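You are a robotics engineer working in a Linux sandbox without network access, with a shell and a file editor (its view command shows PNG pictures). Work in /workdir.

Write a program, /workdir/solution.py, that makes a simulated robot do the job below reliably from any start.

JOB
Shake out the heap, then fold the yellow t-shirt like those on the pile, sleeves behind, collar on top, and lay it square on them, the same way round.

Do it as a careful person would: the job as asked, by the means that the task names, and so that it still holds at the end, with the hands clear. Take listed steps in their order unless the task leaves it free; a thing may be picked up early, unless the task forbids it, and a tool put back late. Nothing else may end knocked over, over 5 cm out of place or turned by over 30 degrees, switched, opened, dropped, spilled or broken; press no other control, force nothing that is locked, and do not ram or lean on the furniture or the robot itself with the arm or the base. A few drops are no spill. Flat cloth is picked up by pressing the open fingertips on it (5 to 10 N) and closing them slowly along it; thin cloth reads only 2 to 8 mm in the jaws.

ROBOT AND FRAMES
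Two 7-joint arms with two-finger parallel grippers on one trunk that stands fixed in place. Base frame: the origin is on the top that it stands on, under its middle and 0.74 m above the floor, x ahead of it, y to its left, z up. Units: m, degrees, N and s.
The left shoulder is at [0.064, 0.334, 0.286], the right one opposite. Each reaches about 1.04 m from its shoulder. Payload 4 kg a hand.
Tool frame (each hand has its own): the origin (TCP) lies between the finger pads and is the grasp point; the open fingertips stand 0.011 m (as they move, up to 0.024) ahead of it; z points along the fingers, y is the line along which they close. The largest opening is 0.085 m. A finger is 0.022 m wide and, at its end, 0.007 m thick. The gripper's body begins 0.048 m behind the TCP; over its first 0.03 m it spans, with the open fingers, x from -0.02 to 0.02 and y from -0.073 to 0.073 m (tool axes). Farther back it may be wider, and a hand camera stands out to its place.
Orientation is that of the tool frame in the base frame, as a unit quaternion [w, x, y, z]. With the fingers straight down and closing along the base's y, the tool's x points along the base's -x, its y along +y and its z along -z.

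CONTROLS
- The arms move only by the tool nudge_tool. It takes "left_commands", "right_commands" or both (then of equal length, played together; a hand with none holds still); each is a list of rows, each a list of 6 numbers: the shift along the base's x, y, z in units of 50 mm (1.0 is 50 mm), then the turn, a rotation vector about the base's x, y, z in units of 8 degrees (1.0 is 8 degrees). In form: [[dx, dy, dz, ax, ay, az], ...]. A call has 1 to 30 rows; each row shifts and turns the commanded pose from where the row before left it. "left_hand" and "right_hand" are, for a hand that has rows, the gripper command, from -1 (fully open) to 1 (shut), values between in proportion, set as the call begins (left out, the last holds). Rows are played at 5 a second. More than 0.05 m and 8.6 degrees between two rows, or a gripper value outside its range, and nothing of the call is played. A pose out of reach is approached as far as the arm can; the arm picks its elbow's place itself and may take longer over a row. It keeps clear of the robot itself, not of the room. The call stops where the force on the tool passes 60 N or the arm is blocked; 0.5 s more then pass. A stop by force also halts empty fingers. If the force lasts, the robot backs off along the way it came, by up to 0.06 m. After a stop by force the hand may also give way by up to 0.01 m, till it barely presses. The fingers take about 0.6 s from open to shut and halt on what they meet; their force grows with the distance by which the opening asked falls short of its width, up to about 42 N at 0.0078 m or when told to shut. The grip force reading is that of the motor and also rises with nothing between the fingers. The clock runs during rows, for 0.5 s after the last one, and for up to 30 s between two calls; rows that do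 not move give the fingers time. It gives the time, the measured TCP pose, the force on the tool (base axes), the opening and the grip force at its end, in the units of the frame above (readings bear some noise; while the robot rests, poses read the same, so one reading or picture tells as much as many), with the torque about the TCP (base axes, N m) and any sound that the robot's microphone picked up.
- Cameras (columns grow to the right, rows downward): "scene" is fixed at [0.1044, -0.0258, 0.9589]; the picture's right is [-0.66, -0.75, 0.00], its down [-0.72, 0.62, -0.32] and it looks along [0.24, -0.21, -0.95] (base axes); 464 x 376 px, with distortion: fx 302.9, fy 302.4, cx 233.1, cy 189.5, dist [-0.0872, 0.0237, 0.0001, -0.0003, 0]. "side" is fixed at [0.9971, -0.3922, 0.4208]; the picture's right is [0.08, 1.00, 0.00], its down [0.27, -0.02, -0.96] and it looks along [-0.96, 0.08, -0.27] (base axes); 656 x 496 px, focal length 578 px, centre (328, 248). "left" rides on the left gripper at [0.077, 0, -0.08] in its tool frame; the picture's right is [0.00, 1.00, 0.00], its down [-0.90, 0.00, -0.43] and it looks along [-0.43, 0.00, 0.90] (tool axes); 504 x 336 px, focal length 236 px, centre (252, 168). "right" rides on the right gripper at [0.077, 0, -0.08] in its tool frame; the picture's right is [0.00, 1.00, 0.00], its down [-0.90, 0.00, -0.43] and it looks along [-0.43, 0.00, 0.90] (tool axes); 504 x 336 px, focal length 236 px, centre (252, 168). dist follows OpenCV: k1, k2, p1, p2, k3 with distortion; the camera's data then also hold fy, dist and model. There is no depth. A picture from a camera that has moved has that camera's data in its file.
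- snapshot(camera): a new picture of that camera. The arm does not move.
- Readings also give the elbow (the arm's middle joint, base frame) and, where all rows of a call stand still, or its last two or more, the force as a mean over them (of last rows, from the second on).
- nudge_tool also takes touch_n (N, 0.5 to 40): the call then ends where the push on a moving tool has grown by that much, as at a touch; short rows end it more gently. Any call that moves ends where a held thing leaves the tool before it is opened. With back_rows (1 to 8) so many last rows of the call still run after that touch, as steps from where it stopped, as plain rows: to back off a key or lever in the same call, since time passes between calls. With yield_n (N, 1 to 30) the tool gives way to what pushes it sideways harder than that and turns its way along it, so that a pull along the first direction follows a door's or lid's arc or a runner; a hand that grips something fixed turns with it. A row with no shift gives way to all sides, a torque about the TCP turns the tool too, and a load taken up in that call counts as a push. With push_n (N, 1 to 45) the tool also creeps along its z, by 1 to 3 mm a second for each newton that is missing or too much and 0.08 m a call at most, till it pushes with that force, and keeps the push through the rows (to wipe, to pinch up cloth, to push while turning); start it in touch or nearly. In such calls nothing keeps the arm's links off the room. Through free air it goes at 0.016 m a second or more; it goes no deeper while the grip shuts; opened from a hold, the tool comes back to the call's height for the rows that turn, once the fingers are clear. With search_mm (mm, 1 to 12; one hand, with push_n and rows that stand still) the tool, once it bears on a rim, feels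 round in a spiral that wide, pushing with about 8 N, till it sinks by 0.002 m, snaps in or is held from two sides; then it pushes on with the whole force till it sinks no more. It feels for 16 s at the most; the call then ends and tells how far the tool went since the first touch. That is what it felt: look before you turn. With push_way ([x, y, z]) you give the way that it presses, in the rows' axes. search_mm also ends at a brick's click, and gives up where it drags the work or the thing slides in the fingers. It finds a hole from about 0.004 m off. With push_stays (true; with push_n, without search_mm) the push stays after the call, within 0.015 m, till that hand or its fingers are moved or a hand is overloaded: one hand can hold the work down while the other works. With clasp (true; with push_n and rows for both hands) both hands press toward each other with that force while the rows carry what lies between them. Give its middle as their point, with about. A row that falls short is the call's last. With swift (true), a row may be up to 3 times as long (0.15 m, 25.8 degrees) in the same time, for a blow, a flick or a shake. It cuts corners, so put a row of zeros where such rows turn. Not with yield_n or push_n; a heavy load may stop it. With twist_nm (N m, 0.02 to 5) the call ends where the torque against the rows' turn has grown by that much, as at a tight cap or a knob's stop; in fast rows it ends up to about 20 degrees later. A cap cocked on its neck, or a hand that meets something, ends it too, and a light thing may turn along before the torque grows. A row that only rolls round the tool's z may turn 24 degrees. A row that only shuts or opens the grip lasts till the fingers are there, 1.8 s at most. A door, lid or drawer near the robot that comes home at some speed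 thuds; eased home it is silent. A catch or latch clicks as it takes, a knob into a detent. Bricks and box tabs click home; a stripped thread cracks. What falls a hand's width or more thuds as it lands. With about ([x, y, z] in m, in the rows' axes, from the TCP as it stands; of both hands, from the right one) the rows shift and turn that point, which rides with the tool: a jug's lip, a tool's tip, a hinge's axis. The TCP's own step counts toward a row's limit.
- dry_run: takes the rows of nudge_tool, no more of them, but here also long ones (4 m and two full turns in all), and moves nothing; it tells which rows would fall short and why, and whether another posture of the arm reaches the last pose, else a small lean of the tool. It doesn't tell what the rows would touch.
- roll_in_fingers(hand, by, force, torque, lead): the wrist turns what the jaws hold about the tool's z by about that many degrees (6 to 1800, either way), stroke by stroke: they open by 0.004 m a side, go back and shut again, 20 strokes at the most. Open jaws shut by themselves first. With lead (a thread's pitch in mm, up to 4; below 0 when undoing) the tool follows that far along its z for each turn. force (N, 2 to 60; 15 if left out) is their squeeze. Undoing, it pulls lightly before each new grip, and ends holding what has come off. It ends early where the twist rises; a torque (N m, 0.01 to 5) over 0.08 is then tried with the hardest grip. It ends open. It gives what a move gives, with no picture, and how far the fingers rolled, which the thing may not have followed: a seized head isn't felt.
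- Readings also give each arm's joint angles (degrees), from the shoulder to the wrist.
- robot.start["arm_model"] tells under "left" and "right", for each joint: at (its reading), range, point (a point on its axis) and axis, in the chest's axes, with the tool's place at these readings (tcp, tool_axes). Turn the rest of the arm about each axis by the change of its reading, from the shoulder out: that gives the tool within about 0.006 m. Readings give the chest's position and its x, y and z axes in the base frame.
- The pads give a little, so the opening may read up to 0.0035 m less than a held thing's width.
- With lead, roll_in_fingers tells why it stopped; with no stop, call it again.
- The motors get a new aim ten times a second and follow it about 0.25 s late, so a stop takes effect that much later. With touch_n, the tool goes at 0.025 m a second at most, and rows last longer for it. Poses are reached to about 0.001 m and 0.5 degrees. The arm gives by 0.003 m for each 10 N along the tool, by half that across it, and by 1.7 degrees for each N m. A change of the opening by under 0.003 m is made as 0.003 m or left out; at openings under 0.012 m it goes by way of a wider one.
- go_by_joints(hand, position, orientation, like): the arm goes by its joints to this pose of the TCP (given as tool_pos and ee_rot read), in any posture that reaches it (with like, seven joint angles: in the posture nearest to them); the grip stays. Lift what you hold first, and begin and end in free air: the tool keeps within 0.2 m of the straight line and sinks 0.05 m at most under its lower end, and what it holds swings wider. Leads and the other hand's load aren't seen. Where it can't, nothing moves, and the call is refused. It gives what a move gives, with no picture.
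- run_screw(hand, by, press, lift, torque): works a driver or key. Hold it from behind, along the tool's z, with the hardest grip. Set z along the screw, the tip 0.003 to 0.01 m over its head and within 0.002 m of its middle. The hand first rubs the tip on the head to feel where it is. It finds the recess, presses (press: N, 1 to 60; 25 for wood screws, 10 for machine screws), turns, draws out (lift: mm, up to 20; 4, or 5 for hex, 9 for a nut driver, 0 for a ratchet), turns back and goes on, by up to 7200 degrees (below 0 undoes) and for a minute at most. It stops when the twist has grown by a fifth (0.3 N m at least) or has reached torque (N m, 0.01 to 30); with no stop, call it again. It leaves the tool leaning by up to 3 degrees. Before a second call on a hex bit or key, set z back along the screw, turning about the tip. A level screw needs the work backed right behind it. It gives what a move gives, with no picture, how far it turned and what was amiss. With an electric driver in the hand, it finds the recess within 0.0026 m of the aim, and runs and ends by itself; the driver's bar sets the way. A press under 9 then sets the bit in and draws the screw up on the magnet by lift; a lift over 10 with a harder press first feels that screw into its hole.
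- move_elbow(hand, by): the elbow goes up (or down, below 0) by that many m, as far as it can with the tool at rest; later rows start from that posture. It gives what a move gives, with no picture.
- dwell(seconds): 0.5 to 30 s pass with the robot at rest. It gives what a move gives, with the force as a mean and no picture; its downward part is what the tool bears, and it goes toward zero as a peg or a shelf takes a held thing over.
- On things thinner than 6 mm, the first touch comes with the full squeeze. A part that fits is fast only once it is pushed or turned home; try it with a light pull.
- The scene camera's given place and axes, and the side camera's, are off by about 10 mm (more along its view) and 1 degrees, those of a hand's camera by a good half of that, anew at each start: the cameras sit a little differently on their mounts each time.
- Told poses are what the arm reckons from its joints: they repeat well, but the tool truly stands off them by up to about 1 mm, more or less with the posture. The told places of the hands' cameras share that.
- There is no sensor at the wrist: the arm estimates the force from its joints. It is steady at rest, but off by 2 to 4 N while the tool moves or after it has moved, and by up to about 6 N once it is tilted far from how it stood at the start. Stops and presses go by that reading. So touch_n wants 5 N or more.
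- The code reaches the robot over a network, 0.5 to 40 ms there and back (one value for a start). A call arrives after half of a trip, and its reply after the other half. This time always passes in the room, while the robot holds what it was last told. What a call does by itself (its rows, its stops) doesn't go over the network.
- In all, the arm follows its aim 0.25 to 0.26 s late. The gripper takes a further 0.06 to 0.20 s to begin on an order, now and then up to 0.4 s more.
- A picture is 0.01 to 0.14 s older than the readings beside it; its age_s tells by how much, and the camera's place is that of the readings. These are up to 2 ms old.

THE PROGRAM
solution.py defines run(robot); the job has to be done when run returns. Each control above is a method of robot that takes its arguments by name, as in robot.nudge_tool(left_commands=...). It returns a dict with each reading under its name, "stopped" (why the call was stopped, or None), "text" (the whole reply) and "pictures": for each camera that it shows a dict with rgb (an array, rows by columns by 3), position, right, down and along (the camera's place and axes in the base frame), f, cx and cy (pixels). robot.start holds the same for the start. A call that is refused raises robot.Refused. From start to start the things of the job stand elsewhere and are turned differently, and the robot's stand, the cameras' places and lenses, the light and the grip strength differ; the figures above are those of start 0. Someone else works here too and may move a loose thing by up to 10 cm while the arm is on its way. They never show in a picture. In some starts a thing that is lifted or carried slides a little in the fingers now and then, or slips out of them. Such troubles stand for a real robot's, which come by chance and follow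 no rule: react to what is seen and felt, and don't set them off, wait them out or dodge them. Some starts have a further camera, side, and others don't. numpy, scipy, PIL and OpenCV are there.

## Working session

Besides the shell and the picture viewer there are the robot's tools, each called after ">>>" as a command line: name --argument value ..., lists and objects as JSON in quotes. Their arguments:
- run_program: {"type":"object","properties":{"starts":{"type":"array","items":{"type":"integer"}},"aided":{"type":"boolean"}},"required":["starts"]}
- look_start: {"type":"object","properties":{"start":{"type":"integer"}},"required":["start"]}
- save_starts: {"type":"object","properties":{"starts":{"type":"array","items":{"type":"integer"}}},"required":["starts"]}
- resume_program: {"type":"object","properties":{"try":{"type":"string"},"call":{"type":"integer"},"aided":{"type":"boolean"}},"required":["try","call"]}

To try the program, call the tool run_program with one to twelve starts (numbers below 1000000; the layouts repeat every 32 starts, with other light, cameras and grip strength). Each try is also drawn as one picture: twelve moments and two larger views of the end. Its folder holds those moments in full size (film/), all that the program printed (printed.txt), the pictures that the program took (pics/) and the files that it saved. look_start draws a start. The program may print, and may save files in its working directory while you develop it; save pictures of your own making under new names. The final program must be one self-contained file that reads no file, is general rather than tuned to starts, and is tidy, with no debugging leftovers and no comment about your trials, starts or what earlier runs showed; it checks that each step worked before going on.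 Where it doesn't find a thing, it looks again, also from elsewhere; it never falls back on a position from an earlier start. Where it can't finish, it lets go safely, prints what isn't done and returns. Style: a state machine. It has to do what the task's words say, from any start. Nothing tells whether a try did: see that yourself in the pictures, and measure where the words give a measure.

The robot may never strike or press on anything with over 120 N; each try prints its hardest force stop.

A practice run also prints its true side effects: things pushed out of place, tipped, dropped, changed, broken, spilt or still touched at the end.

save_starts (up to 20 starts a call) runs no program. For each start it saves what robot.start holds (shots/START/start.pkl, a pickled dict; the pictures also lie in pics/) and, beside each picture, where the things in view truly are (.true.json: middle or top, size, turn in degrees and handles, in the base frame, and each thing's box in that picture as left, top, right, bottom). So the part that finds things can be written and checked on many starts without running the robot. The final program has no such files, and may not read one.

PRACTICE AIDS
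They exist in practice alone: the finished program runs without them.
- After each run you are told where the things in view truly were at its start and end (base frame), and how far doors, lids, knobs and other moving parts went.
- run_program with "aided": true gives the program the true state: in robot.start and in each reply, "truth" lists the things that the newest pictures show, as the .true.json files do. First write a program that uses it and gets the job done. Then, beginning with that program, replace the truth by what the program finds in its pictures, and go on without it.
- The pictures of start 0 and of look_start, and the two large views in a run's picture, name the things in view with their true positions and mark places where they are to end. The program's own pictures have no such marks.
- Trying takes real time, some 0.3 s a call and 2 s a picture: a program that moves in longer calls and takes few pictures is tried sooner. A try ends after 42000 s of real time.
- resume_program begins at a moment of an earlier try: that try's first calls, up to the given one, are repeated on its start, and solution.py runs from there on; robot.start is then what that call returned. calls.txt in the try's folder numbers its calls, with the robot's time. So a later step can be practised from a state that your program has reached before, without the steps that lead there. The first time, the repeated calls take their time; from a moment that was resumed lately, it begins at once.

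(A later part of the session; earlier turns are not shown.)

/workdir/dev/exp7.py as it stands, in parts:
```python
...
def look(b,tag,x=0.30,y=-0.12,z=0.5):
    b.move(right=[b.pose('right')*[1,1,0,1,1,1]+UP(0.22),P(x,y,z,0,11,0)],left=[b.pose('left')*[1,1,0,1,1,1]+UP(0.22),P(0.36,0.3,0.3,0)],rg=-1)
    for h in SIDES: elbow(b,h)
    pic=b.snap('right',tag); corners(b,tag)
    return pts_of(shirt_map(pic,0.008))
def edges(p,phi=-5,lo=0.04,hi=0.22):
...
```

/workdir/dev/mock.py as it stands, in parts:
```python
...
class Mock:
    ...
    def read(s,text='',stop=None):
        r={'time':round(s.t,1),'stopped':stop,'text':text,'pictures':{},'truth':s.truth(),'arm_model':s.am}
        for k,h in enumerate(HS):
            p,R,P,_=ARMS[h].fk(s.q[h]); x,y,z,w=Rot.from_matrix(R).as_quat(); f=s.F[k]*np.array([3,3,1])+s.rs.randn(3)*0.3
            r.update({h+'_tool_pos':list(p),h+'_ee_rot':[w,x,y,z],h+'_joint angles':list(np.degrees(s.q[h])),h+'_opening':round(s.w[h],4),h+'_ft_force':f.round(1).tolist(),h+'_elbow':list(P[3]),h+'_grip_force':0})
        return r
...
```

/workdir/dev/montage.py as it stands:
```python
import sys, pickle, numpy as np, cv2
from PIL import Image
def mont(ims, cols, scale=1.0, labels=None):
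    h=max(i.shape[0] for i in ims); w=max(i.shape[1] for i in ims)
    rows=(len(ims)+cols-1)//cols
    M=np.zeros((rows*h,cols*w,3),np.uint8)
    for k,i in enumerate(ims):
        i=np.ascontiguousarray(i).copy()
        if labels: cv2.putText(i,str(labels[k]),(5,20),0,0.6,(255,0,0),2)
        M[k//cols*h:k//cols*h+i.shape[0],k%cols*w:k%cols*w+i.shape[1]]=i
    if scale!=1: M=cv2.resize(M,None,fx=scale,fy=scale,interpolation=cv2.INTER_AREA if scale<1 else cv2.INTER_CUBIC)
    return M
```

View /workdir/runs/m/film.png

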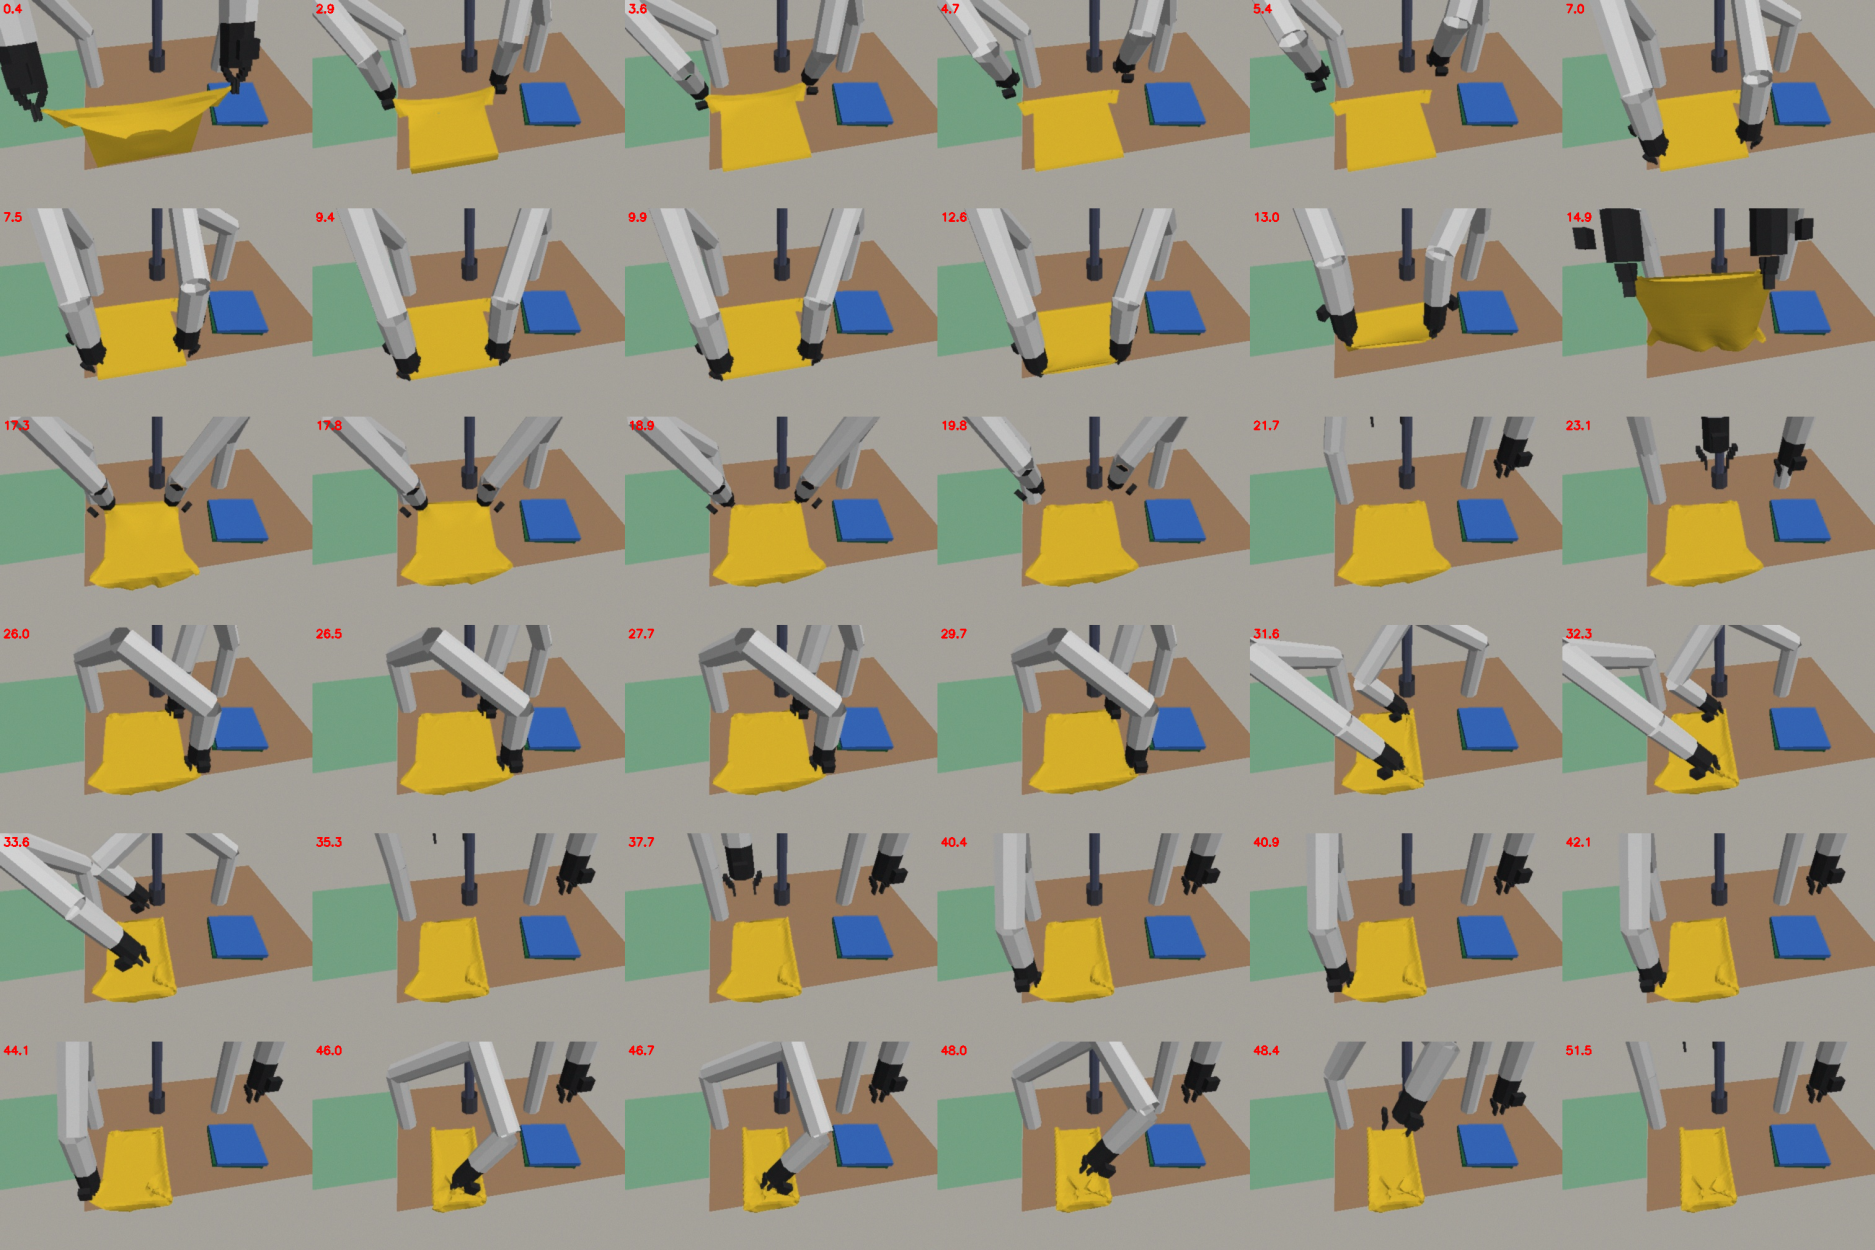

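```bash
cd /workdir; ls; ls dev; cat dev/base.py
```

```text
dev
mock
pics
runs
shots
solution.py
start0
view
base.py
clear.py
cloth.py
exp1.py
exp2.py
exp3.py
exp4.py
exp5.py
exp6.py
exp7.py
fitik.py
jit.py
kin.py
kmock.py
mf.py
mock.py
montage.py
ort.py
piles.pkl
render.py
show.py
t1.py
import time, pickle
import numpy as np
import cv2
from scipy import ndimage
from scipy.spatial.transform import Rotation as Rot

SIDES = ("left", "right")
R0 = Rot.from_quat([1, 0, 0, 0])
BASE = {"left": np.array([0.06, 0.33]), "right": np.array([0.06, -0.33])}
LOGF = open('log.txt','w')
def say(*a):
    print(*a,file=LOGF,flush=True)

def orient(yaw, tx, ty):
    return Rot.from_rotvec([ty, -tx, 0], degrees=True) * Rot.from_euler("z", yaw, degrees=True) * R0

def angles(R, near):
    z=R.apply([0,0,1]); a=np.degrees(np.arccos(np.clip(-z[2],-1,1)))
    t=z[:2]/max(np.linalg.norm(z[:2]),1e-9)*a
    x=(Rot.from_rotvec([t[1],-t[0],0],degrees=True).inv()*R).apply([1,0,0]); yaw=np.degrees(np.arctan2(x[1],x[0]))
    return np.r_[near+(yaw-near+180)%360-180,t]

def P(x, y, z, yaw=0.0, tx=0.0, ty=0.0):
    return np.array([x, y, z, yaw, tx, ty], float)

def view_pose(eye, target, yaw=0.0):
    eye=np.array(eye,float); a=np.array(target,float)-eye; a/=np.linalg.norm(a)
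    d=-np.array([np.cos(np.radians(yaw)),np.sin(np.radians(yaw)),0]); d-=a*(d@a); d/=np.linalg.norm(d)
    C=np.array([[0,1,0],[-0.9035,0,-0.4286],[-0.4286,0,0.9035]]).T
    R=Rot.from_matrix(np.array([np.cross(d,a),d,a]).T@C.T)
    return np.r_[eye-R.apply([0.077,0,-0.08]),angles(R,yaw)]

def yellow(rgb):
    f=cv2.GaussianBlur(rgb.astype(np.float32),(0,0),0.6)+6
    y=np.log(f[...,1]/f[...,2]); r=np.log(f[...,0]/f[...,1])
    m=(y-1.5*np.abs(r-0.15)>0.5)|((f[...,1]>225)&(y>0.15)&(y>3.5*r)&(r>-0.05))
    return m

RES=0.002; X0,Y0=-0.1,-0.65; NX,NY=425,650
def ortho(pic,img,z=0.004):
    x,y=np.meshgrid(X0+RES*np.arange(NX),Y0+RES*np.arange(NY),indexing='ij')
    d=np.stack([x,y,np.full_like(x,z)],-1)-pic['position']
    w=np.maximum(d@pic['along'],1e-3)
    return cv2.remap(img,(pic['cx']+pic['f']*(d@pic['right'])/w).astype(np.float32),(pic['cy']+pic['f']*(d@pic['down'])/w).astype(np.float32),cv2.INTER_LINEAR)

def shirt_map(pic,z=0.004):
    m=ortho(pic,yellow(pic['rgb']).astype(np.float32),z)>0.5
    m=ndimage.binary_opening(m,iterations=2)
    l,n=ndimage.label(m)
    if n==0: return m
    return ndimage.binary_fill_holes(l==1+np.argmax(np.bincount(l.ravel())[1:]))

def pts_of(m):
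    return np.argwhere(m)*RES+[X0,Y0]

def G(w): return float(np.clip(1-2*w/0.085,-1,1))

class Bot:
    def __init__(s, robot):
        s.robot=robot; s.last=robot.start; s.log=[]; s.n=0; s.t0=time.time(); s.truth=None
    def pos(s,h): return np.array(s.last[h+"_tool_pos"],float)
    def rot(s,h):
        w,x,y,z=s.last[h+"_ee_rot"]; return Rot.from_quat([x,y,z,w])
    def pose(s,h):
        d=s.pos(h)[:2]-BASE[h]; az=np.degrees(np.arctan2(d[1],d[0]))
        return np.r_[s.pos(h),angles(s.rot(h),az+s.last[h+'_joint angles'][6]*(1 if h=='right' else -1))]
    def note(s,r,tag=''):
        if 'left_tool_pos' in r: s.last=r
        s.n+=1
        say(s.n,tag,'t',r.get('time'),'real %.0f'%(time.time()-s.t0),'stop',r.get('stopped'))
        for h in SIDES: say('     ',h[0],np.round(s.pose(h)[:3],3).tolist(),np.round(s.pose(h)[3:]).tolist(),r.get(h+'_opening'),r.get(h+'_ft_force'),[round(v) for v in r.get(h+'_joint angles')])
        for l in r['text'].split('\n'):
            if not l.startswith(('time','left','right','chest')): say('      #',l)
        return r
    def nudge(s,tag='',**k):
        return s.note(s.robot.nudge_tool(**k),tag)
    def play(s,paths,tag='',**k):
        n=len(next(iter(paths.values()))); rows={}
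        for h,path in paths.items():
            p,R=s.pos(h),s.rot(h); out=[]
            for q in path:
                Q=orient(*q[3:]); out.append([float(v) for v in np.r_[(q[:3]-p)/0.05,(Q*R.inv()).as_rotvec(degrees=True)/8]]); p,R=q[:3],Q
            rows[h]=out
        for i in range(0,n,30):
            r=s.nudge(tag,**{h+"_commands":v[i:i+30] for h,v in rows.items()},**k)
            if r['stopped']: break
        return r
    def move(s,left=None,right=None,step=0.09,turn=20,lg=None,rg=None,minrows=1,tag='move',**k):
        goals={h:np.atleast_2d(g) for h,g in (("left",left),("right",right)) if g is not None}
        cur={h:s.pose(h) for h in goals}; paths={h:[] for h in goals}
        if 'touch_n' in k or 'push_n' in k: step,turn=min(step,0.045),8
        elif step>0.049 or turn>8: k['swift']=True
        for j in range(max(len(g) for g in goals.values())):
            n=minrows; to={h:g[min(j,len(g)-1)] for h,g in goals.items()}
            for h in goals:
                d=to[h]-cur[h]; n=max(n,int(np.ceil(max(np.linalg.norm(d[:3])/step,np.linalg.norm(d[3:])/turn))))
            for h in goals:
                paths[h]+=[cur[h]+(to[h]-cur[h])*(i+1)/n for i in range(n)]; cur[h]=to[h]
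        if lg is not None: k['left_hand']=lg
        if rg is not None: k['right_hand']=rg
        return s.play(paths,tag,**k)
    def grip(s,h,g,n=1,**k):
        hs=SIDES if h=='both' else (h,)
        for x in hs: k[x+"_commands"]=[[0]*6]*n; k[x+"_hand"]=g
        return s.nudge('grip',**k)
    def snap(s,c,tag=''):
        r=s.robot.snapshot(camera=c)
        s.n+=1
        say(s.n,'snap',c,tag)
        for t in r.get('truth') or []:
            if 'yellow t' in t['name']: s.truth=t; say('      truth',t['own_corners'],t['neck'],t['lies_open'],t['top_z'])
        s.log.append((tag,c,r['pictures'][c],r.get('truth'),{k:v for k,v in s.last.items() if k not in('pictures','text')}))
        s.save()
        return r['pictures'][c]
    def save(s):
        pickle.dump(s.log,open('log.pkl','wb'))
```

```bash
cd /workdir; cat dev/exp7.py
```

```text
import os
def unit(deg): return np.array([np.cos(np.radians(deg)),np.sin(np.radians(deg))])
def head(v): return np.degrees(np.arctan2(v[1],v[0]))
class Frame:
    def __init__(s,o,phi): s.o=np.array(o,float); s.phi=phi; s.ev=unit(phi); s.eu=unit(phi+90)
    def xy(s,u,v): return s.o+u*s.eu+v*s.ev
    def uv(s,p): d=np.array(p)[...,:2]-s.o; return np.stack([d@s.eu,d@s.ev],-1)
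    def P(s,u,v,z,yaw,tu=0,tv=0): return P(*s.xy(u,v),z,s.phi+yaw,*(tu*s.eu+tv*s.ev))
    def T(s,*a): return tip(s.P(*a))
UP=lambda z:P(0,0,z)
class Stop(Exception): pass
def elbow(b,h):
    if abs(b.last[h+'_joint angles'][2])>35: b.note(b.robot.move_elbow(hand=h,by=0.3),'elbow')
def tip(p): return p-P(*(0.024*orient(*p[3:]).apply([0,0,1])))
def pinch(b,poses,w=0.036,via={},lift=0.06,z0=0.0,slack={}):
    k={h[0]+'g':G(w) for h in poses}
    b.move(**{h:via.get(h,[])+[p+UP(lift+z0)] for h,p in poses.items()},**k,tag='hover')
    for h in poses: elbow(b,h)
    for h in poses: b.snap(h,'hover')
    b.move(**{h:p+UP(0.003+z0+0.011*np.sin(np.radians(np.linalg.norm(p[4:])))) for h,p in poses.items()},tag='approach',step=0.03)
    b.nudge('press',push_n=7,**{h+'_commands':[[0]*6,[0]*6,[float(v)/0.05 for v in slack.get(h,(0,0))]+[0]*4] for h in poses})
    b.grip('both' if len(poses)==2 else list(poses)[0],1,1,push_n=7)
    for h in poses: b.snap(h,'pinched')
    if min(b.last[h+'_opening'] for h in poses)<0.0008:
        b.snap('side','empty'); raise Stop()
def corners(b,tag):
    b.snap('side',tag); return np.array(b.truth['own_corners'])
def let_go(b,paths,w=0.024):
    b.grip('both' if len(paths)==2 else list(paths)[0],G(w),1)
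    b.move(**paths,tag='clear',step=0.06)
def look(b,tag,x=0.30,y=-0.12,z=0.5):
    b.move(right=[b.pose('right')*[1,1,0,1,1,1]+UP(0.22),P(x,y,z,0,11,0)],left=[b.pose('left')*[1,1,0,1,1,1]+UP(0.22),P(0.36,0.3,0.3,0)],rg=-1)
    for h in SIDES: elbow(b,h)
    pic=b.snap('right',tag); corners(b,tag)
    return pts_of(shirt_map(pic,0.008))
def edges(p,phi=-5,lo=0.04,hi=0.22):
    F=Frame(p.mean(0),phi)
    for _ in range(2):
        q=F.uv(p); v0=np.percentile(q[:,1],0.5); V=np.arange(lo,hi,0.01)+v0
        E=np.array([(lambda u:(u.min(),u.max()))(q[np.abs(q[:,1]-v)<0.003,0]) for v in V])
        a,c=np.polyfit(V,E.mean(1),1); F=Frame(F.xy(c+a*v0,v0),F.phi+np.degrees(np.arctan(a)))
    q=F.uv(p); prof=[(lambda u:np.round([u.min(),u.max()],3).tolist() if len(u) else None)(q[np.abs(q[:,1]-v)<0.003,0]) for v in np.arange(0.01,0.48,0.04)]
    say('edges',F.o.round(3),round(F.phi,1),'len',q[:,1].max().round(3),prof)
    return F,q

def s_tips(b):
    YC=-0.16; half=0.24
    W=[(0.63,0.43,25),(0.62,0.3,15),(0.5,0.2,5),(0.36,0.13,-5),(0.24,0.08,-20)]
    go=lambda V:b.move(left=[P(x,YC+half,z,-10,t) for x,z,t in V],right=[P(x,YC-half,z,10,t) for x,z,t in V],step=0.07)
    go(W); c=corners(b,'tips'); e=c[:2,0].max()-0.53
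    if e>0: go([(max(0.24-e*1.2,0.18),0.08,-30)])
    let_go(b,{h:[b.pose(h)+P(0.02,0,0.12)] for h in SIDES},0.03)
def s_hem(b):
    c=corners(b,'tips'); l,r=sorted(c[:2,:2],key=lambda p:-p[1]); F=Frame((l+r)/2,head(l-r)-90); d=np.linalg.norm(l-r)/2-0.01
    pinch(b,{'left':F.T(d,-0.01,0,135),'right':F.T(-d,-0.01,0,-135)},slack={'left':-0.012*F.eu,'right':0.012*F.eu})
    T=Frame((0.125,-0.11),-6); d=0.153
    def way(W): return dict(left=[T.T(d+e,v,z,y,0,t) for v,z,y,t,e in W],right=[T.T(-d-e,v,z,-y,0,t) for v,z,y,t,e in W])
    b.move(**way([(0.36,0.18,110,10,0),(0.39,0.5,90,35,0)]),step=0.08)
    b.snap('side','hemhold')
    b.move(**way([(0.52,0.48,90,35,0),(0.51,0.28,90,15,0),(0.38,0.16,80,0,0),(0.2,0.08,60,-15,0),(0.1,0.045,45,-25,0),(0.035,0.018,45,-33,-0.003)]),step=0.07)
    b.snap('side','draped'); b.snap('left','draped')
    let_go(b,way([(0.025,0.024,45,-33,0.008),(0.005,0.02,45,-36,0.026),(0.005,0.1,45,-36,0.026)]))
def side_way(F,sg,m,v,yaw,tv,lean0=0,lean=35,uf=0.109,z1=0.016,shift=0.018):
    """m: material point at the inner finger; F: frame before the pinch"""
    u1=2*uf-m; zt=min(0.04,0.02+0.15*(m-u1))
    f=lambda u,z,t:F.T(sg*(u+shift),v,z,yaw,sg*t,tv)
    way=[f(m-0.008,zt*0.7,lean0),f(m-0.03,zt,lean0+(lean-lean0)*0.2),f(u1+0.02,zt,lean),f(u1,z1,lean)]
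    return way,[f(u1-0.012,z1+0.008,lean),f(u1-0.03,z1+0.015,lean),f(u1-0.03,0.12,lean)]
def cuff(q,sg):
    k=q[(q[:,1]>0.27)]; t=k[np.argmax(k@[sg*0.97,0.24])]; k=k[np.abs(k[:,1]-(t[1]-0.022))<0.008]
    return np.array([(k[:,0]*sg).max(),t[1]-0.022])
def hem_edge(q,sg): return (q[np.abs(q[:,1]-0.035)<0.005,0]*sg).max()
def s_left(b):
    F,q=edges(look(b,'flat')); uh=hem_edge(q,1); us,vs=cuff(q,1); say('left',uh,us,vs)
    if q[:,1].max()<0.4 or us<0.2: raise Stop()
    H=F.T(uh-0.003,0.028,0,0,0,-15); S=F.T(us-0.005,vs,0,0)
    pinch(b,{'left':H,'right':S},via={'left':[F.T(uh+0.05,0.1,0.25,0,0,-15)],'right':[F.T(0.1,vs,0.3,0)]})
    h,h2=side_way(F,1,uh-0.021,0.028,0,-15); s,s2=side_way(F,1,us-0.023,vs,0,0)
    b.move(left=h,right=s,step=0.04,turn=8)
    b.snap('side','fold'); b.snap('left','fold')
    let_go(b,dict(left=h2,right=s2))
def half_frame(p):
    F,q=edges(p); V=np.arange(0.04,0.22,0.01); E=[q[np.abs(q[:,1]-v)<0.003,0].min() for v in V]; a,c=np.polyfit(V,E,1)
    F=Frame(F.xy(c,0),F.phi+np.degrees(np.arctan(a))); F=Frame(F.xy(0.175,0),F.phi); return F,F.uv(p)
def s_right(b):
    F,q=half_frame(look(b,'left')); us,vs=cuff(q,-1); say('right',us,vs,F.o,F.phi)
    pinch(b,{'right':F.T(-us+0.005,vs,0,0)})
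    s,s2=side_way(F,-1,us-0.023,vs,0,0,z1=0.024)
    b.move(right=s,step=0.04,turn=8); b.snap('side','fold')
    let_go(b,dict(right=s2))
    p=look(b,'sleeve'); edges(p); c=np.array(b.truth['own_corners']); r=min(c[:2],key=lambda p:p[1]); F=Frame(F.xy(-0.018,0),F.phi); u,v=F.uv(r); say('corner',u,v,r)
    if u>-0.075: return
    q=F.uv(p); uh=hem_edge(q,-1)
    if -u<uh-0.02: raise Stop()
    pinch(b,{'right':F.T(-uh+0.003,0.028,0,0,0,-27)},via={'right':[F.T(-uh,0.1,0.25,0,0,-27)]})
    h,h2=side_way(F,-1,0.154,0.028,0,-27,shift=0.01)
    b.move(right=h,step=0.04,turn=8); b.snap('side','fold')
    let_go(b,dict(right=h2))
def s_half(b):
    F,q=edges(look(b,'strip'),hi=0.4); wd=np.ptp(q[:,0]); hem=q[np.abs(q[:,1]-0.025)<0.005,0]
    if wd>0.26: raise Stop()
    ul,ur=hem.max()-0.024,hem.min()+0.024
    def both(W): return dict(left=[F.T(ul,v,z,-90,tu,tv) for v,z,tu,tv in W],right=[F.T(ur,v,z,-90,tu,tv) for v,z,tu,tv in W])
    k=both([(0.12,0.25,-18,0),(0.006,0,-18,0)])
    pinch(b,{h:v[1] for h,v in k.items()},via={h:v[:1] for h,v in k.items()},w=0.04,z0=0.004)
    b.move(**both([(0.015,0.04,-18,0),(0.08,0.085,-14,0),(0.22,0.11,-5,0)]),step=0.048,turn=8)
    b.snap('left','mid'); b.snap('side','mid')
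    b.move(**both([(0.36,0.09,0,-5),(0.405,0.035,0,-15)]),step=0.048,turn=8)
    b.snap('side','half')
    let_go(b,both([(0.417,0.043,0,-15),(0.44,0.05,0,-10),(0.44,0.14,0,0)]))
def rect(p):
    (cx,cy),_,a=cv2.minAreaRect((p*1000).astype(np.float32)); F=Frame((cx/1000,cy/1000),(a+45)%90-45); q=F.uv(p)
    lo,hi=np.percentile(q,0.2,axis=0),np.percentile(q,99.8,axis=0); say('rect',F.o,F.phi,lo,hi)
    return Frame(F.xy((lo[0]+hi[0])/2,lo[1]),F.phi),hi-lo
def s_carry(b):
    F,size=rect(look(b,'packet',0.4,-0.11,0.36)); d=0.078
    def both(W): return dict(left=[f.T(d,v,z,90,-8,tv) for f,v,z,tv in W],right=[f.T(-d,v,z,-90,8,tv) for f,v,z,tv in W])
    q=both([(F,0,0.2,0),(F,0.012,0,0)])
    pinch(b,{h:v[1] for h,v in q.items()},via={h:v[:1] for h,v in q.items()},w=0.055,z0=0.01)
    T=Frame((0.344,0.289),-18) if 'ST' not in os.environ else Frame((0.35,0.3),-10)
    b.move(**both([(F,0.02,0.08,0),(F,0.07,0.2,0),(F,0.1,0.32,0)]),step=0.048,turn=8)
    b.snap('side','lifted')
    b.move(**both([(T,0.0,0.32,-15),(T,-0.14,0.30,-25)]),step=0.048,turn=8)
    b.snap('side','over'); b.snap('scene','over')
    b.move(**both([(T,-0.14,0.26,-25),(T,-0.08,0.215,-20),(T,0.01,0.15,-15),(T,0.07,0.095,-15),(T,0.1,0.058,-20)]),step=0.035,turn=8)
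    b.snap('scene','placed'); b.snap('side','placed')
    let_go(b,both([(T,0.115,0.07,-20),(T,0.14,0.085,-20),(T,0.14,0.16,-10)]),0.035)
    b.move(left=P(T.o[0]-0.03,T.o[1],0.36,0,11),right=P(0.5,-0.2,0.25,-30),lg=-1)
    b.snap('left','end'); b.snap('scene','end'); b.snap('side','end')
STAGES=[s_tips,s_hem,s_left,s_right,s_half,s_carry]
def run(robot):
    b=Bot(robot); a,z=map(int,os.environ.get('ST','0,6').split(','))
    try:
        for k in range(a,z):
            say('STAGE',k); STAGES[k](b)
            if 'ST' in os.environ: robot.store('st%d'%(k+1))
    except Stop: print('stopped in stage',k)
```

```bash
cd /workdir; ls runs; ls *.pkl mock dev/*.pkl 2>/dev/null; sed -n 1,400p dev/mock.py
```

```text
002_start1
004_start0
005_start0
005_start1
005_start10
005_start12
005_start18
005_start2
005_start20
005_start22
005_start3
005_start4
005_start5
005_start9
006_start0
006_start2
006_start3
006_start9
007_start2
008_start2
m
dev/piles.pkl

mock:
m.pkl
st1.pkl
st2.pkl
st3.pkl
st4.pkl
st5.pkl
"""python3 dev/mock.py PROG SEED INIT [NAME]; INIT: heap | tips | side | file.pkl"""
import sys,pickle,os,time,copy; sys.path.insert(0,'/workdir/dev')
from kin import *
from render import *
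from clear import chain,clearance,samp
from montage import mont,Image
class Refused(Exception): pass
HS=('left','right')
CAMR=np.array([[0,1,0],[-0.9035,0,-0.4286],[-0.4286,0,0.9035]])
def tipz(w): return 0.024-0.013*(w/0.085)**2.4
def obox(p,R,c,h):
    V=np.array([[a,b,d] for a in(-1,1) for b in(-1,1) for d in(-1,1)])*h+c
    return V@R.T+p,np.array([[1,5,7],[1,7,3],[0,1,3],[0,3,2],[4,6,7],[4,7,5],[0,4,5],[0,5,1],[2,3,7],[2,7,6],[0,2,6],[0,6,4]])
class Mock:
    Refused=Refused
    def __init__(s,seed):
        st=pickle.load(open(f'/workdir/shots/{seed%32}/start.pkl','rb')); s.rs=rs=np.random.RandomState(seed)
        s.q={h:np.radians(st[h+'_joint angles']) for h in HS}; s.t=0; s.w={h:0.085 for h in HS}; s.wc=dict(s.w)
        s.c=Cloth((rs.uniform(0.29,0.39),rs.uniform(0.205,0.33),rs.uniform(-15,25)),lgb=float(os.environ.get('LGB',0.02)))
        s.hold={h:None for h in HS}; s.film=[]; s.F=np.zeros((2,3)); s.warn=[]; s.am=st['arm_model']
        e=float(os.environ.get('CAMERR',1)); s.cerr={h:(rs.randn(3)*0.003*e,Rot.from_rotvec(rs.randn(3)*0.33*e,degrees=True).as_matrix()) for h in HS}
        s.view=lookat([1.05,-0.2,0.85],[0.36,-0.07,0.1],f=400); s.sleep=0
    def fk(s,h): return ARMS[h].fk(s.q[h])[:2]
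    def bodies(s,skip=None):
        out=[]
        for h in HS:
            pts,p,R=chain(h,s.q[h]); w=max(s.w[h],0.003); z=tipz(w)
            for sg in(-1,1):
                out.append((obox(p,R,[0,sg*(w/2+0.0035),z-0.019],[0.011,0.0035,0.019]),(50,50,52)))
                for k in range(3): out.append((obox(p,R,[0,sg*(w/2+0.012+0.006*k),z-0.04-0.012*k],[0.014,0.007,0.007]),(40,40,42)))
            if h!=skip:
                out.append((tube(p-0.05*R[:,2],p-0.15*R[:,2],0.04),(40,40,42))); out.append((obox(p,R,[0.077,0,-0.1],[0.012,0.02,0.02]),(40,40,42)))
            for k,(a,b) in enumerate(zip(pts[:4],pts[1:5])):
                if h!=skip or k<3: out.append((tube(a,b,0.044),(215,215,215)))
        return out
    def truth(s):
        x=s.c.x[:,:3].astype(float); r=lambda u,v:x[near(u,v)].round(3).tolist(); px,py,pa=s.c.pile
        return [dict(name='yellow t-shirt',own_corners=[r(-0.175,0),r(0.175,0),r(0.253,0.385),r(-0.253,0.385)],neck=r(0,0.46),lies_open=0,top_z=round(x[:,2].max(),3),centre=x.mean(0).tolist()),
                dict(name='folded blue t-shirt',centre=[px,py,0.031],yaw=pa+90)]
    def read(s,text='',stop=None):
        r={'time':round(s.t,1),'stopped':stop,'text':text,'pictures':{},'truth':s.truth(),'arm_model':s.am}
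        for k,h in enumerate(HS):
            p,R,P,_=ARMS[h].fk(s.q[h]); x,y,z,w=Rot.from_matrix(R).as_quat(); f=s.F[k]*np.array([3,3,1])+s.rs.randn(3)*0.3
            r.update({h+'_tool_pos':list(p),h+'_ee_rot':[w,x,y,z],h+'_joint angles':list(np.degrees(s.q[h])),h+'_opening':round(s.w[h],4),h+'_ft_force':f.round(1).tolist(),h+'_elbow':list(P[3]),h+'_grip_force':0})
        return r
    def capture(s,h):
        p,R=s.fk(h); L=(s.c.x[:,:3]-p)@R; w=s.w[h]; z=tipz(w)
        low=s.c.x[:,2]<0.06; pressed=s.pressed.get(h)
        m=(np.abs(L[:,0])<0.013)&(np.abs(L[:,1])<w/2+0.005)&(L[:,2]>-0.03)&(L[:,2]<z+(0.02 if pressed else 0.002))&(s.c.att<0)
        if not m.any(): return
        L0=L[m]; L1=L0.copy(); y=L0[:,1]; mid=(y.max()+y.min())/2; half=(y.max()-y.min())/2
        L1[:,1]=np.sign(y-mid)*0.001
        if pressed: L1[:,2]=0.022-(half-np.abs(y-mid))+np.minimum(L0[:,2]-L0[:,2].max(),0)
        s.hold[h]=[np.where(m)[0],L0,L1,w,min(0.01,0.0015+0.0003*m.sum())]; s.c.att[m]=HS.index(h); s.c.ap[m]=s.c.x[m]
    def run(s,goal,T,speed=0.14):
        n=int(round(T*100)); a={h:s.fk(h) for h in HS}
        for h,(p,R) in goal.items(): s.q[h]=ARMS[h].step(s.q[h],p,R,iters=6)
        b={h:s.fk(h) for h in HS}; rv={h:Rot.from_matrix(b[h][1]@a[h][1].T).as_rotvec() for h in HS}; F=0
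        for i in range(n):
            for h in HS:
                H=s.hold[h]; lo=H[4] if H else 0; to=max(s.wc[h],lo); s.w[h]+=np.clip(to-s.w[h],-speed*0.01,0.0014)
                if H and s.wc[h]>0.012 and s.w[h]>lo+0.006: s.c.att[H[0]]=-1; s.hold[h]=H=None
                if H:
                    t=(i+1)/n; ang=np.linalg.norm(rv[h]); R=rodr(rv[h]/max(ang,1e-9),ang*t)@a[h][1]; p=a[h][0]+(b[h][0]-a[h][0])*t
                    s.sm[h]=(p,R) if h not in s.sm else (s.sm[h][0]*0.88+0.12*p,s.sm[h][1]*0.88+0.12*R); p,R=s.sm[h]
                    f=np.clip((H[3]-s.w[h])/max(H[3]-lo,1e-6),0,1) if s.wc[h]<=0.012 else 1
                    X=(H[1]+(H[2]-H[1])*f)@R.T+p; X[:,2]=np.maximum(X[:,2],0.001); s.c.av[H[0],:3]=(X-s.c.ap[H[0],:3])/20; s.sleep=0
                else: s.sm.pop(h,None)
            if s.sleep<60: F=s.c.tick(); s.sleep=s.sleep+1 if np.abs(s.c.v).mean()<0.004 else 0; s.F=s.F*0.8+0.2*F
        s.t+=T
        d=clearance(s.q['left'],s.q['right'])
        if d[0]<0.11: s.txt.add('ARMS %.2f %s %s'%d)
        for h in HS:
            pts,p,R=chain(h,s.q[h]); S=np.r_[samp(pts[2:]),[p+R@[0.085,0,-0.09]]]
            if np.hypot(S[:,0],S[:,1]).min()<0.09: s.txt.add('POLE '+h)
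            lo=S[S[:,2]<0.35]
            if len(lo) and np.linalg.norm(lo[:,:2]-pts[0][:2],axis=1).min()<0.11: s.txt.add('OWNBASE '+h)
            if p[2]+R[2,2]*tipz(s.w[h])<s.ground(p)-0.004: s.txt.add('GROUND '+h)
    sm={}
    def ground(s,p):
        px,py,pa=s.c.pile; d=Rot.from_euler('z',-pa,degrees=True).apply([p[0]-px,p[1]-py,0])
        return 0.041 if abs(d[0])<0.125 and abs(d[1])<0.11 else 0 if p[0]<0.56 else -1
    def nudge_tool(s,**k):
        s.txt=set(); s.pressed={}; s.sm=dict(s.sm); rows={h:np.array(k[h+'_commands'],float) for h in HS if k.get(h+'_commands') is not None}
        n={len(v) for v in rows.values()}; assert len(n)==1; n=n.pop(); assert 1<=n<=30
        m=3 if k.get('swift') else 1; goal={h:s.fk(h) for h in rows}; closing=False
        assert not(k.get('swift') and 'push_n' in k)
        for h,v in rows.items():
            if np.linalg.norm(v[:,:3],axis=1).max()>m or np.linalg.norm(v[:,3:],axis=1).max()*8>8.6*m: raise Refused('row too long')
            if 'push_n' in k:
                p,R=goal[h]; d=(p[2]-max(s.ground(p),0)-0.003)/-R[2,2]-tipz(s.w[h])
                if d<0.02 and s.ground(p)>=0: goal[h]=(p+R[:,2]*d,R); s.pressed[h]=True
        if 'push_n' in k: s.run(goal,0.1)
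        for h in rows:
            if k.get(h+'_hand') is not None:
                g=k[h+'_hand']; assert -1<=g<=1; s.wc[h]=0.085*(1-g)/2
                if s.wc[h]<0.01 and not s.hold[h] and s.w[h]>0.012: s.capture(h); closing=True
        worst=0
        for i in range(n):
            for h,v in rows.items(): p,R=goal[h]; goal[h]=(p+v[i,:3]*0.05,Rot.from_rotvec(v[i,3:]*8,degrees=True).as_matrix()@R)
            s.run(goal,0.2,0.06)
            for h in rows:
                x,Q=s.fk(h); e=np.linalg.norm(x-goal[h][0])+0.3*Rot.from_matrix(goal[h][1]@Q.T).magnitude()
                if e>0.004: s.txt.add('SHORT %s %.2f'%(h,e))
            if os.environ.get('FILM') and i%int(os.environ['FILM'])==1: s.frame()
        if closing: s.run({},1.2,0.06)
        s.run({},0.5); s.frame(); w={t[:6]:t for t in sorted(s.txt,key=lambda t:(t[:4]!='ARMS')*t or str(1-float(t[5:9])))}; s.warn+=[(round(s.t,1),t) for t in w.values()]
        return s.read('\n'.join(w.values()))
    def dwell(s,seconds):
        s.txt=set(); s.run({},seconds); return s.read()
    def go_by_joints(s,hand,position,orientation,like=None):
        s.txt=set(); w,x,y,z=orientation; R=Rot.from_quat([x,y,z,w]).as_matrix()
        s.q[hand]=ARMS[hand].step(np.radians(like) if like is not None else s.q[hand],np.array(position),R,iters=40); s.run({},2.0); return s.read()
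    def move_elbow(s,hand,by):
        s.txt=set(); p,R=s.fk(hand); A=ARMS[hand]; q=s.q[hand]; z0=A.fk(q)[2][3][2]
        for i in range(150):
            x,Q,P,ax=A.fk(q); n=np.linalg.svd(np.r_[np.cross(ax,x-P).T,ax.T])[2][-1]
            c=[A.step(q+0.03*g*n,p,R) for g in(-1,1)]; z=[A.fk(k)[2][3][2]*np.sign(by) for k in c]
            if max(z)<=P[3][2]*np.sign(by)+1e-5 or abs(P[3][2]-z0)>=abs(by): break
            q=c[int(np.argmax(z))]
        s.q[hand]=q; s.run({},1.0); return s.read('\n'.join(s.txt))
    def frame(s): s.film.append((s.t,cv2.imencode('.jpg',render(s.c,s.view,s.bodies()))[1]))
    def snapshot(s,camera):
        r=s.read()
        if camera in HS:
            p,R=s.fk(camera); dp,dR=s.cerr[camera]
            mk=lambda o,Q:dict(position=p+R@o,right=R@Q[0],down=R@Q[1],along=R@Q[2],f=235.8,cx=252,cy=168)
            pic=mk(np.array([0.077,0,-0.08]),CAMR); pic['rgb']=render(s.c,mk(np.array([0.077,0,-0.08])+dp,CAMR@dR),s.bodies(camera))
        else:
            pic=lookat([0.1,-0.02,0.96],[0.33,-0.1,0],(1,0,0),300) if camera=='scene' else lookat([1,-0.39,0.42],[0,-0.31,0.14],f=440); pic['rgb']=render(s.c,pic,s.bodies())
        r['pictures']={camera:pic}; return r
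    def place(s,h,pose,far=1):
        if not far: s.q[h]=ARMS[h].step(s.q[h],np.array(pose[:3]),orient(*pose[3:]).as_matrix(),iters=10); return
        p0,R0_=s.fk(h); R=orient(*pose[3:]).as_matrix(); rv=Rot.from_matrix(R@R0_.T).as_rotvec()
        d=p0[:2]-[0.06,0.33 if h=='left' else -0.33]; yaw=np.degrees(np.arctan2(d[1],d[0])+s.q[h][6]*(1 if h=='right' else -1))
        for t in np.linspace(0,1,30): s.q[h]=ARMS[h].step(s.q[h],p0+(np.array(pose[:3])-p0)*t,orient(yaw+(pose[3]-yaw)*t,pose[4]*t,pose[5]*t).as_matrix())
    def init(s,kind):
        c=s.c; s.txt=set(); s.pressed={}; rs=s.rs; s.sm={}
        if kind=='heap':
            R=Rot.random(random_state=rs); c.x[:,:3]=R.apply(np.c_[UV-[0,0.24],SIDE*TH/2])*0.9+[0.31,-0.15,0.36]
            k=rs.randint(c.N); c.att[k]=0; c.ap[k]=c.x[k]; c.av[k,:3]=([0.31,-0.15,0.62]-c.x[k,:3])/1000
            for i in range(150):
                if i==50: c.av[:]=0
                c.tick()
            c.av[k,:3]=np.array([0,0,-0.5])/3000
            for i in range(150): c.tick()
            c.att[:]=-1
            for i in range(60): c.tick()
            return
        if kind=='tips': pl,pr=[0.55,0.13,0.45,-21,30,-1],[0.55,-0.358,0.449,20,30,1]; ul,ur=np.array([0.245,0.38]),np.array([-0.245,0.38])
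        sg=1
        s.place('left',pl); s.place('right',pr)
        s.q={'left':np.radians([52,9,30,79,6,65,-4]),'right':np.radians([-70,23,-91,83,32,68,1])}; s.place('left',pl,0); s.place('right',pr,0); c.set_pile((0.35,0.3,-10))
        e=(ul-ur)/np.linalg.norm(ul-ur); n=np.array([e[1],-e[0]]); n*=np.sign((np.array([0,0.24])-ul)@n)
        a=(UV-(ul+ur)/2)@e; b=(UV-ul)@n
        c.x[:,:3]=np.c_[0.56+np.maximum(-b,0),(pl[1]+pr[1])/2+a,0.44-np.maximum(b,0)]
        for h,u in(('left',ul),('right',ur)):
            m=np.linalg.norm(UV-u,axis=1)<0.016; p,R=s.fk(h); L=(c.x[m,:3]-p)@R; L1=L-L.mean(0)+[0,0,0.015]
            s.hold[h]=[np.where(m)[0],L1,L1,0.05,0.003]; c.att[m]=HS.index(h); c.ap[m]=c.x[m]; s.w[h]=0.003; s.wc[h]=0
        s.run({},1.0); s.t=0
    def sheet(s,path,t0=0,cols=6,scale=0.62,mx=36):
        F=[f for f in s.film if f[0]>=t0]; F=[F[int(i)] for i in np.unique(np.linspace(0,len(F)-1,mx).round())]
        Image.fromarray(mont([cv2.imdecode(f[1],1) for f in F],cols,scale,['%.1f'%f[0] for f in F])).save(path)
    def store(s,name):
        f=s.film; s.film=[]; d=dict(s.__dict__); d.pop('start',None); pickle.dump(d,open(f'/workdir/mock/{name}.pkl','wb')); s.film=f
    def verdict(s):
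        px,py,pa=s.c.pile; d=Rot.from_euler('z',-pa,degrees=True).apply(s.c.x[:,:3].astype(float)-[px,py,0]); lo,hi=d.min(0),d.max(0)
        return 'x %.3f %.3f (-.122 .122) y %.3f %.3f (.1075) z %.3f %.3f neck %s'%(lo[0],hi[0],lo[1],hi[1],lo[2],hi[2],d[near(0,0.46)].round(3))
if __name__=='__main__':
    prog,seed,init=sys.argv[1],int(sys.argv[2]),sys.argv[3]; name=sys.argv[4] if len(sys.argv)>4 else 'm%d'%seed
    src=open(prog).read(); D=f'/workdir/runs/{name}'; os.makedirs(D,exist_ok=True); os.makedirs('/workdir/mock',exist_ok=True); os.chdir(D)
    m=Mock(seed)
    if init.endswith('.pkl'): m.__dict__.update(pickle.load(open('/workdir/mock/'+init,'rb'))); m.warn=[]
    else: m.init(init)
    m.start=m.read(); g={'__name__':'solution'}; exec(compile(src,prog,'exec'),g); t=time.time()
    try: g['run'](m)
    finally:
        m.frame(); m.sheet(D+'/film.png'); pickle.dump(m.film,open('film.pkl','wb')); m.store(name)
        print(name,'sim %.0f real %.0f'%(m.t,time.time()-t),m.verdict()); print(m.warn[:14])
```

```bash
cd /workdir; python3 - <<'E'
s=open('dev/exp7.py').read()
s=s.replace("""p=look(b,'sleeve'); edges(p); c=""","""p=look(b,'sleeve'); _,q0=edges(p)
    if np.ptp(q0[q0[:,1]<0.1,0])<0.24: return
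    c=""")
open('dev/exp7.py','w').write(s)
E
cat dev/base.py dev/exp7.py > /tmp/e7.py; time ST=3,6 FILM=6 python3 dev/mock.py /tmp/e7.py 2 st3.pkl m; grep -v '^   ' runs/m/log.txt | tail -40
```

```text
m sim 92 real 26 x -0.099 0.153 (-.122 .122) y -0.137 0.159 (.1075) z 0.001 0.072 neck [-0.078 -0.016  0.042]
[(57.7, 'OWNBASE right'), (59.6, 'OWNBASE right'), (60.8, 'OWNBASE right'), (60.8, 'POLE right'), (62.8, 'OWNBASE right'), (62.8, 'POLE right')]
34 snap left pinched
35 snap right pinched
36 move t 64.5 real 7 stop None
37 snap left mid
38 snap side mid
39 move t 66.0 real 9 stop None
40 snap side half
41 grip t 66.7 real 10 stop None
42 clear t 68.0 real 11 stop None
STAGE 5
43 move t 69.7 real 11 stop None
44 elbow t 70.7 real 11 stop None
45 elbow t 71.7 real 11 stop None
46 snap right packet
47 snap side packet
rect [ 0.4630238 -0.1401073] -1.5275344848632812 [-0.11943017 -0.10664804] [0.12100296 0.09987715]
48 hover t 73.6 real 11 stop None
49 elbow t 74.6 real 11 stop None
50 elbow t 75.6 real 11 stop None
51 snap left hover
52 snap right hover
53 approach t 76.5 real 11 stop None
54 press t 77.7 real 12 stop None
55 grip t 79.7 real 14 stop None
56 snap left pinched
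57 snap right pinched
58 move t 81.8 real 16 stop None
59 snap side lifted
60 move t 84.9 real 19 stop None
61 snap side over
62 snap scene over
63 move t 88.2 real 23 stop None
64 snap scene placed
65 snap side placed
66 grip t 88.9 real 24 stop None
67 clear t 90.2 real 24 stop None
68 move t 91.7 real 24 stop None
69 snap left end
70 snap scene end
71 snap side end
real	0m26.661s
user	0m26.410s
sys	0m0.404s
```

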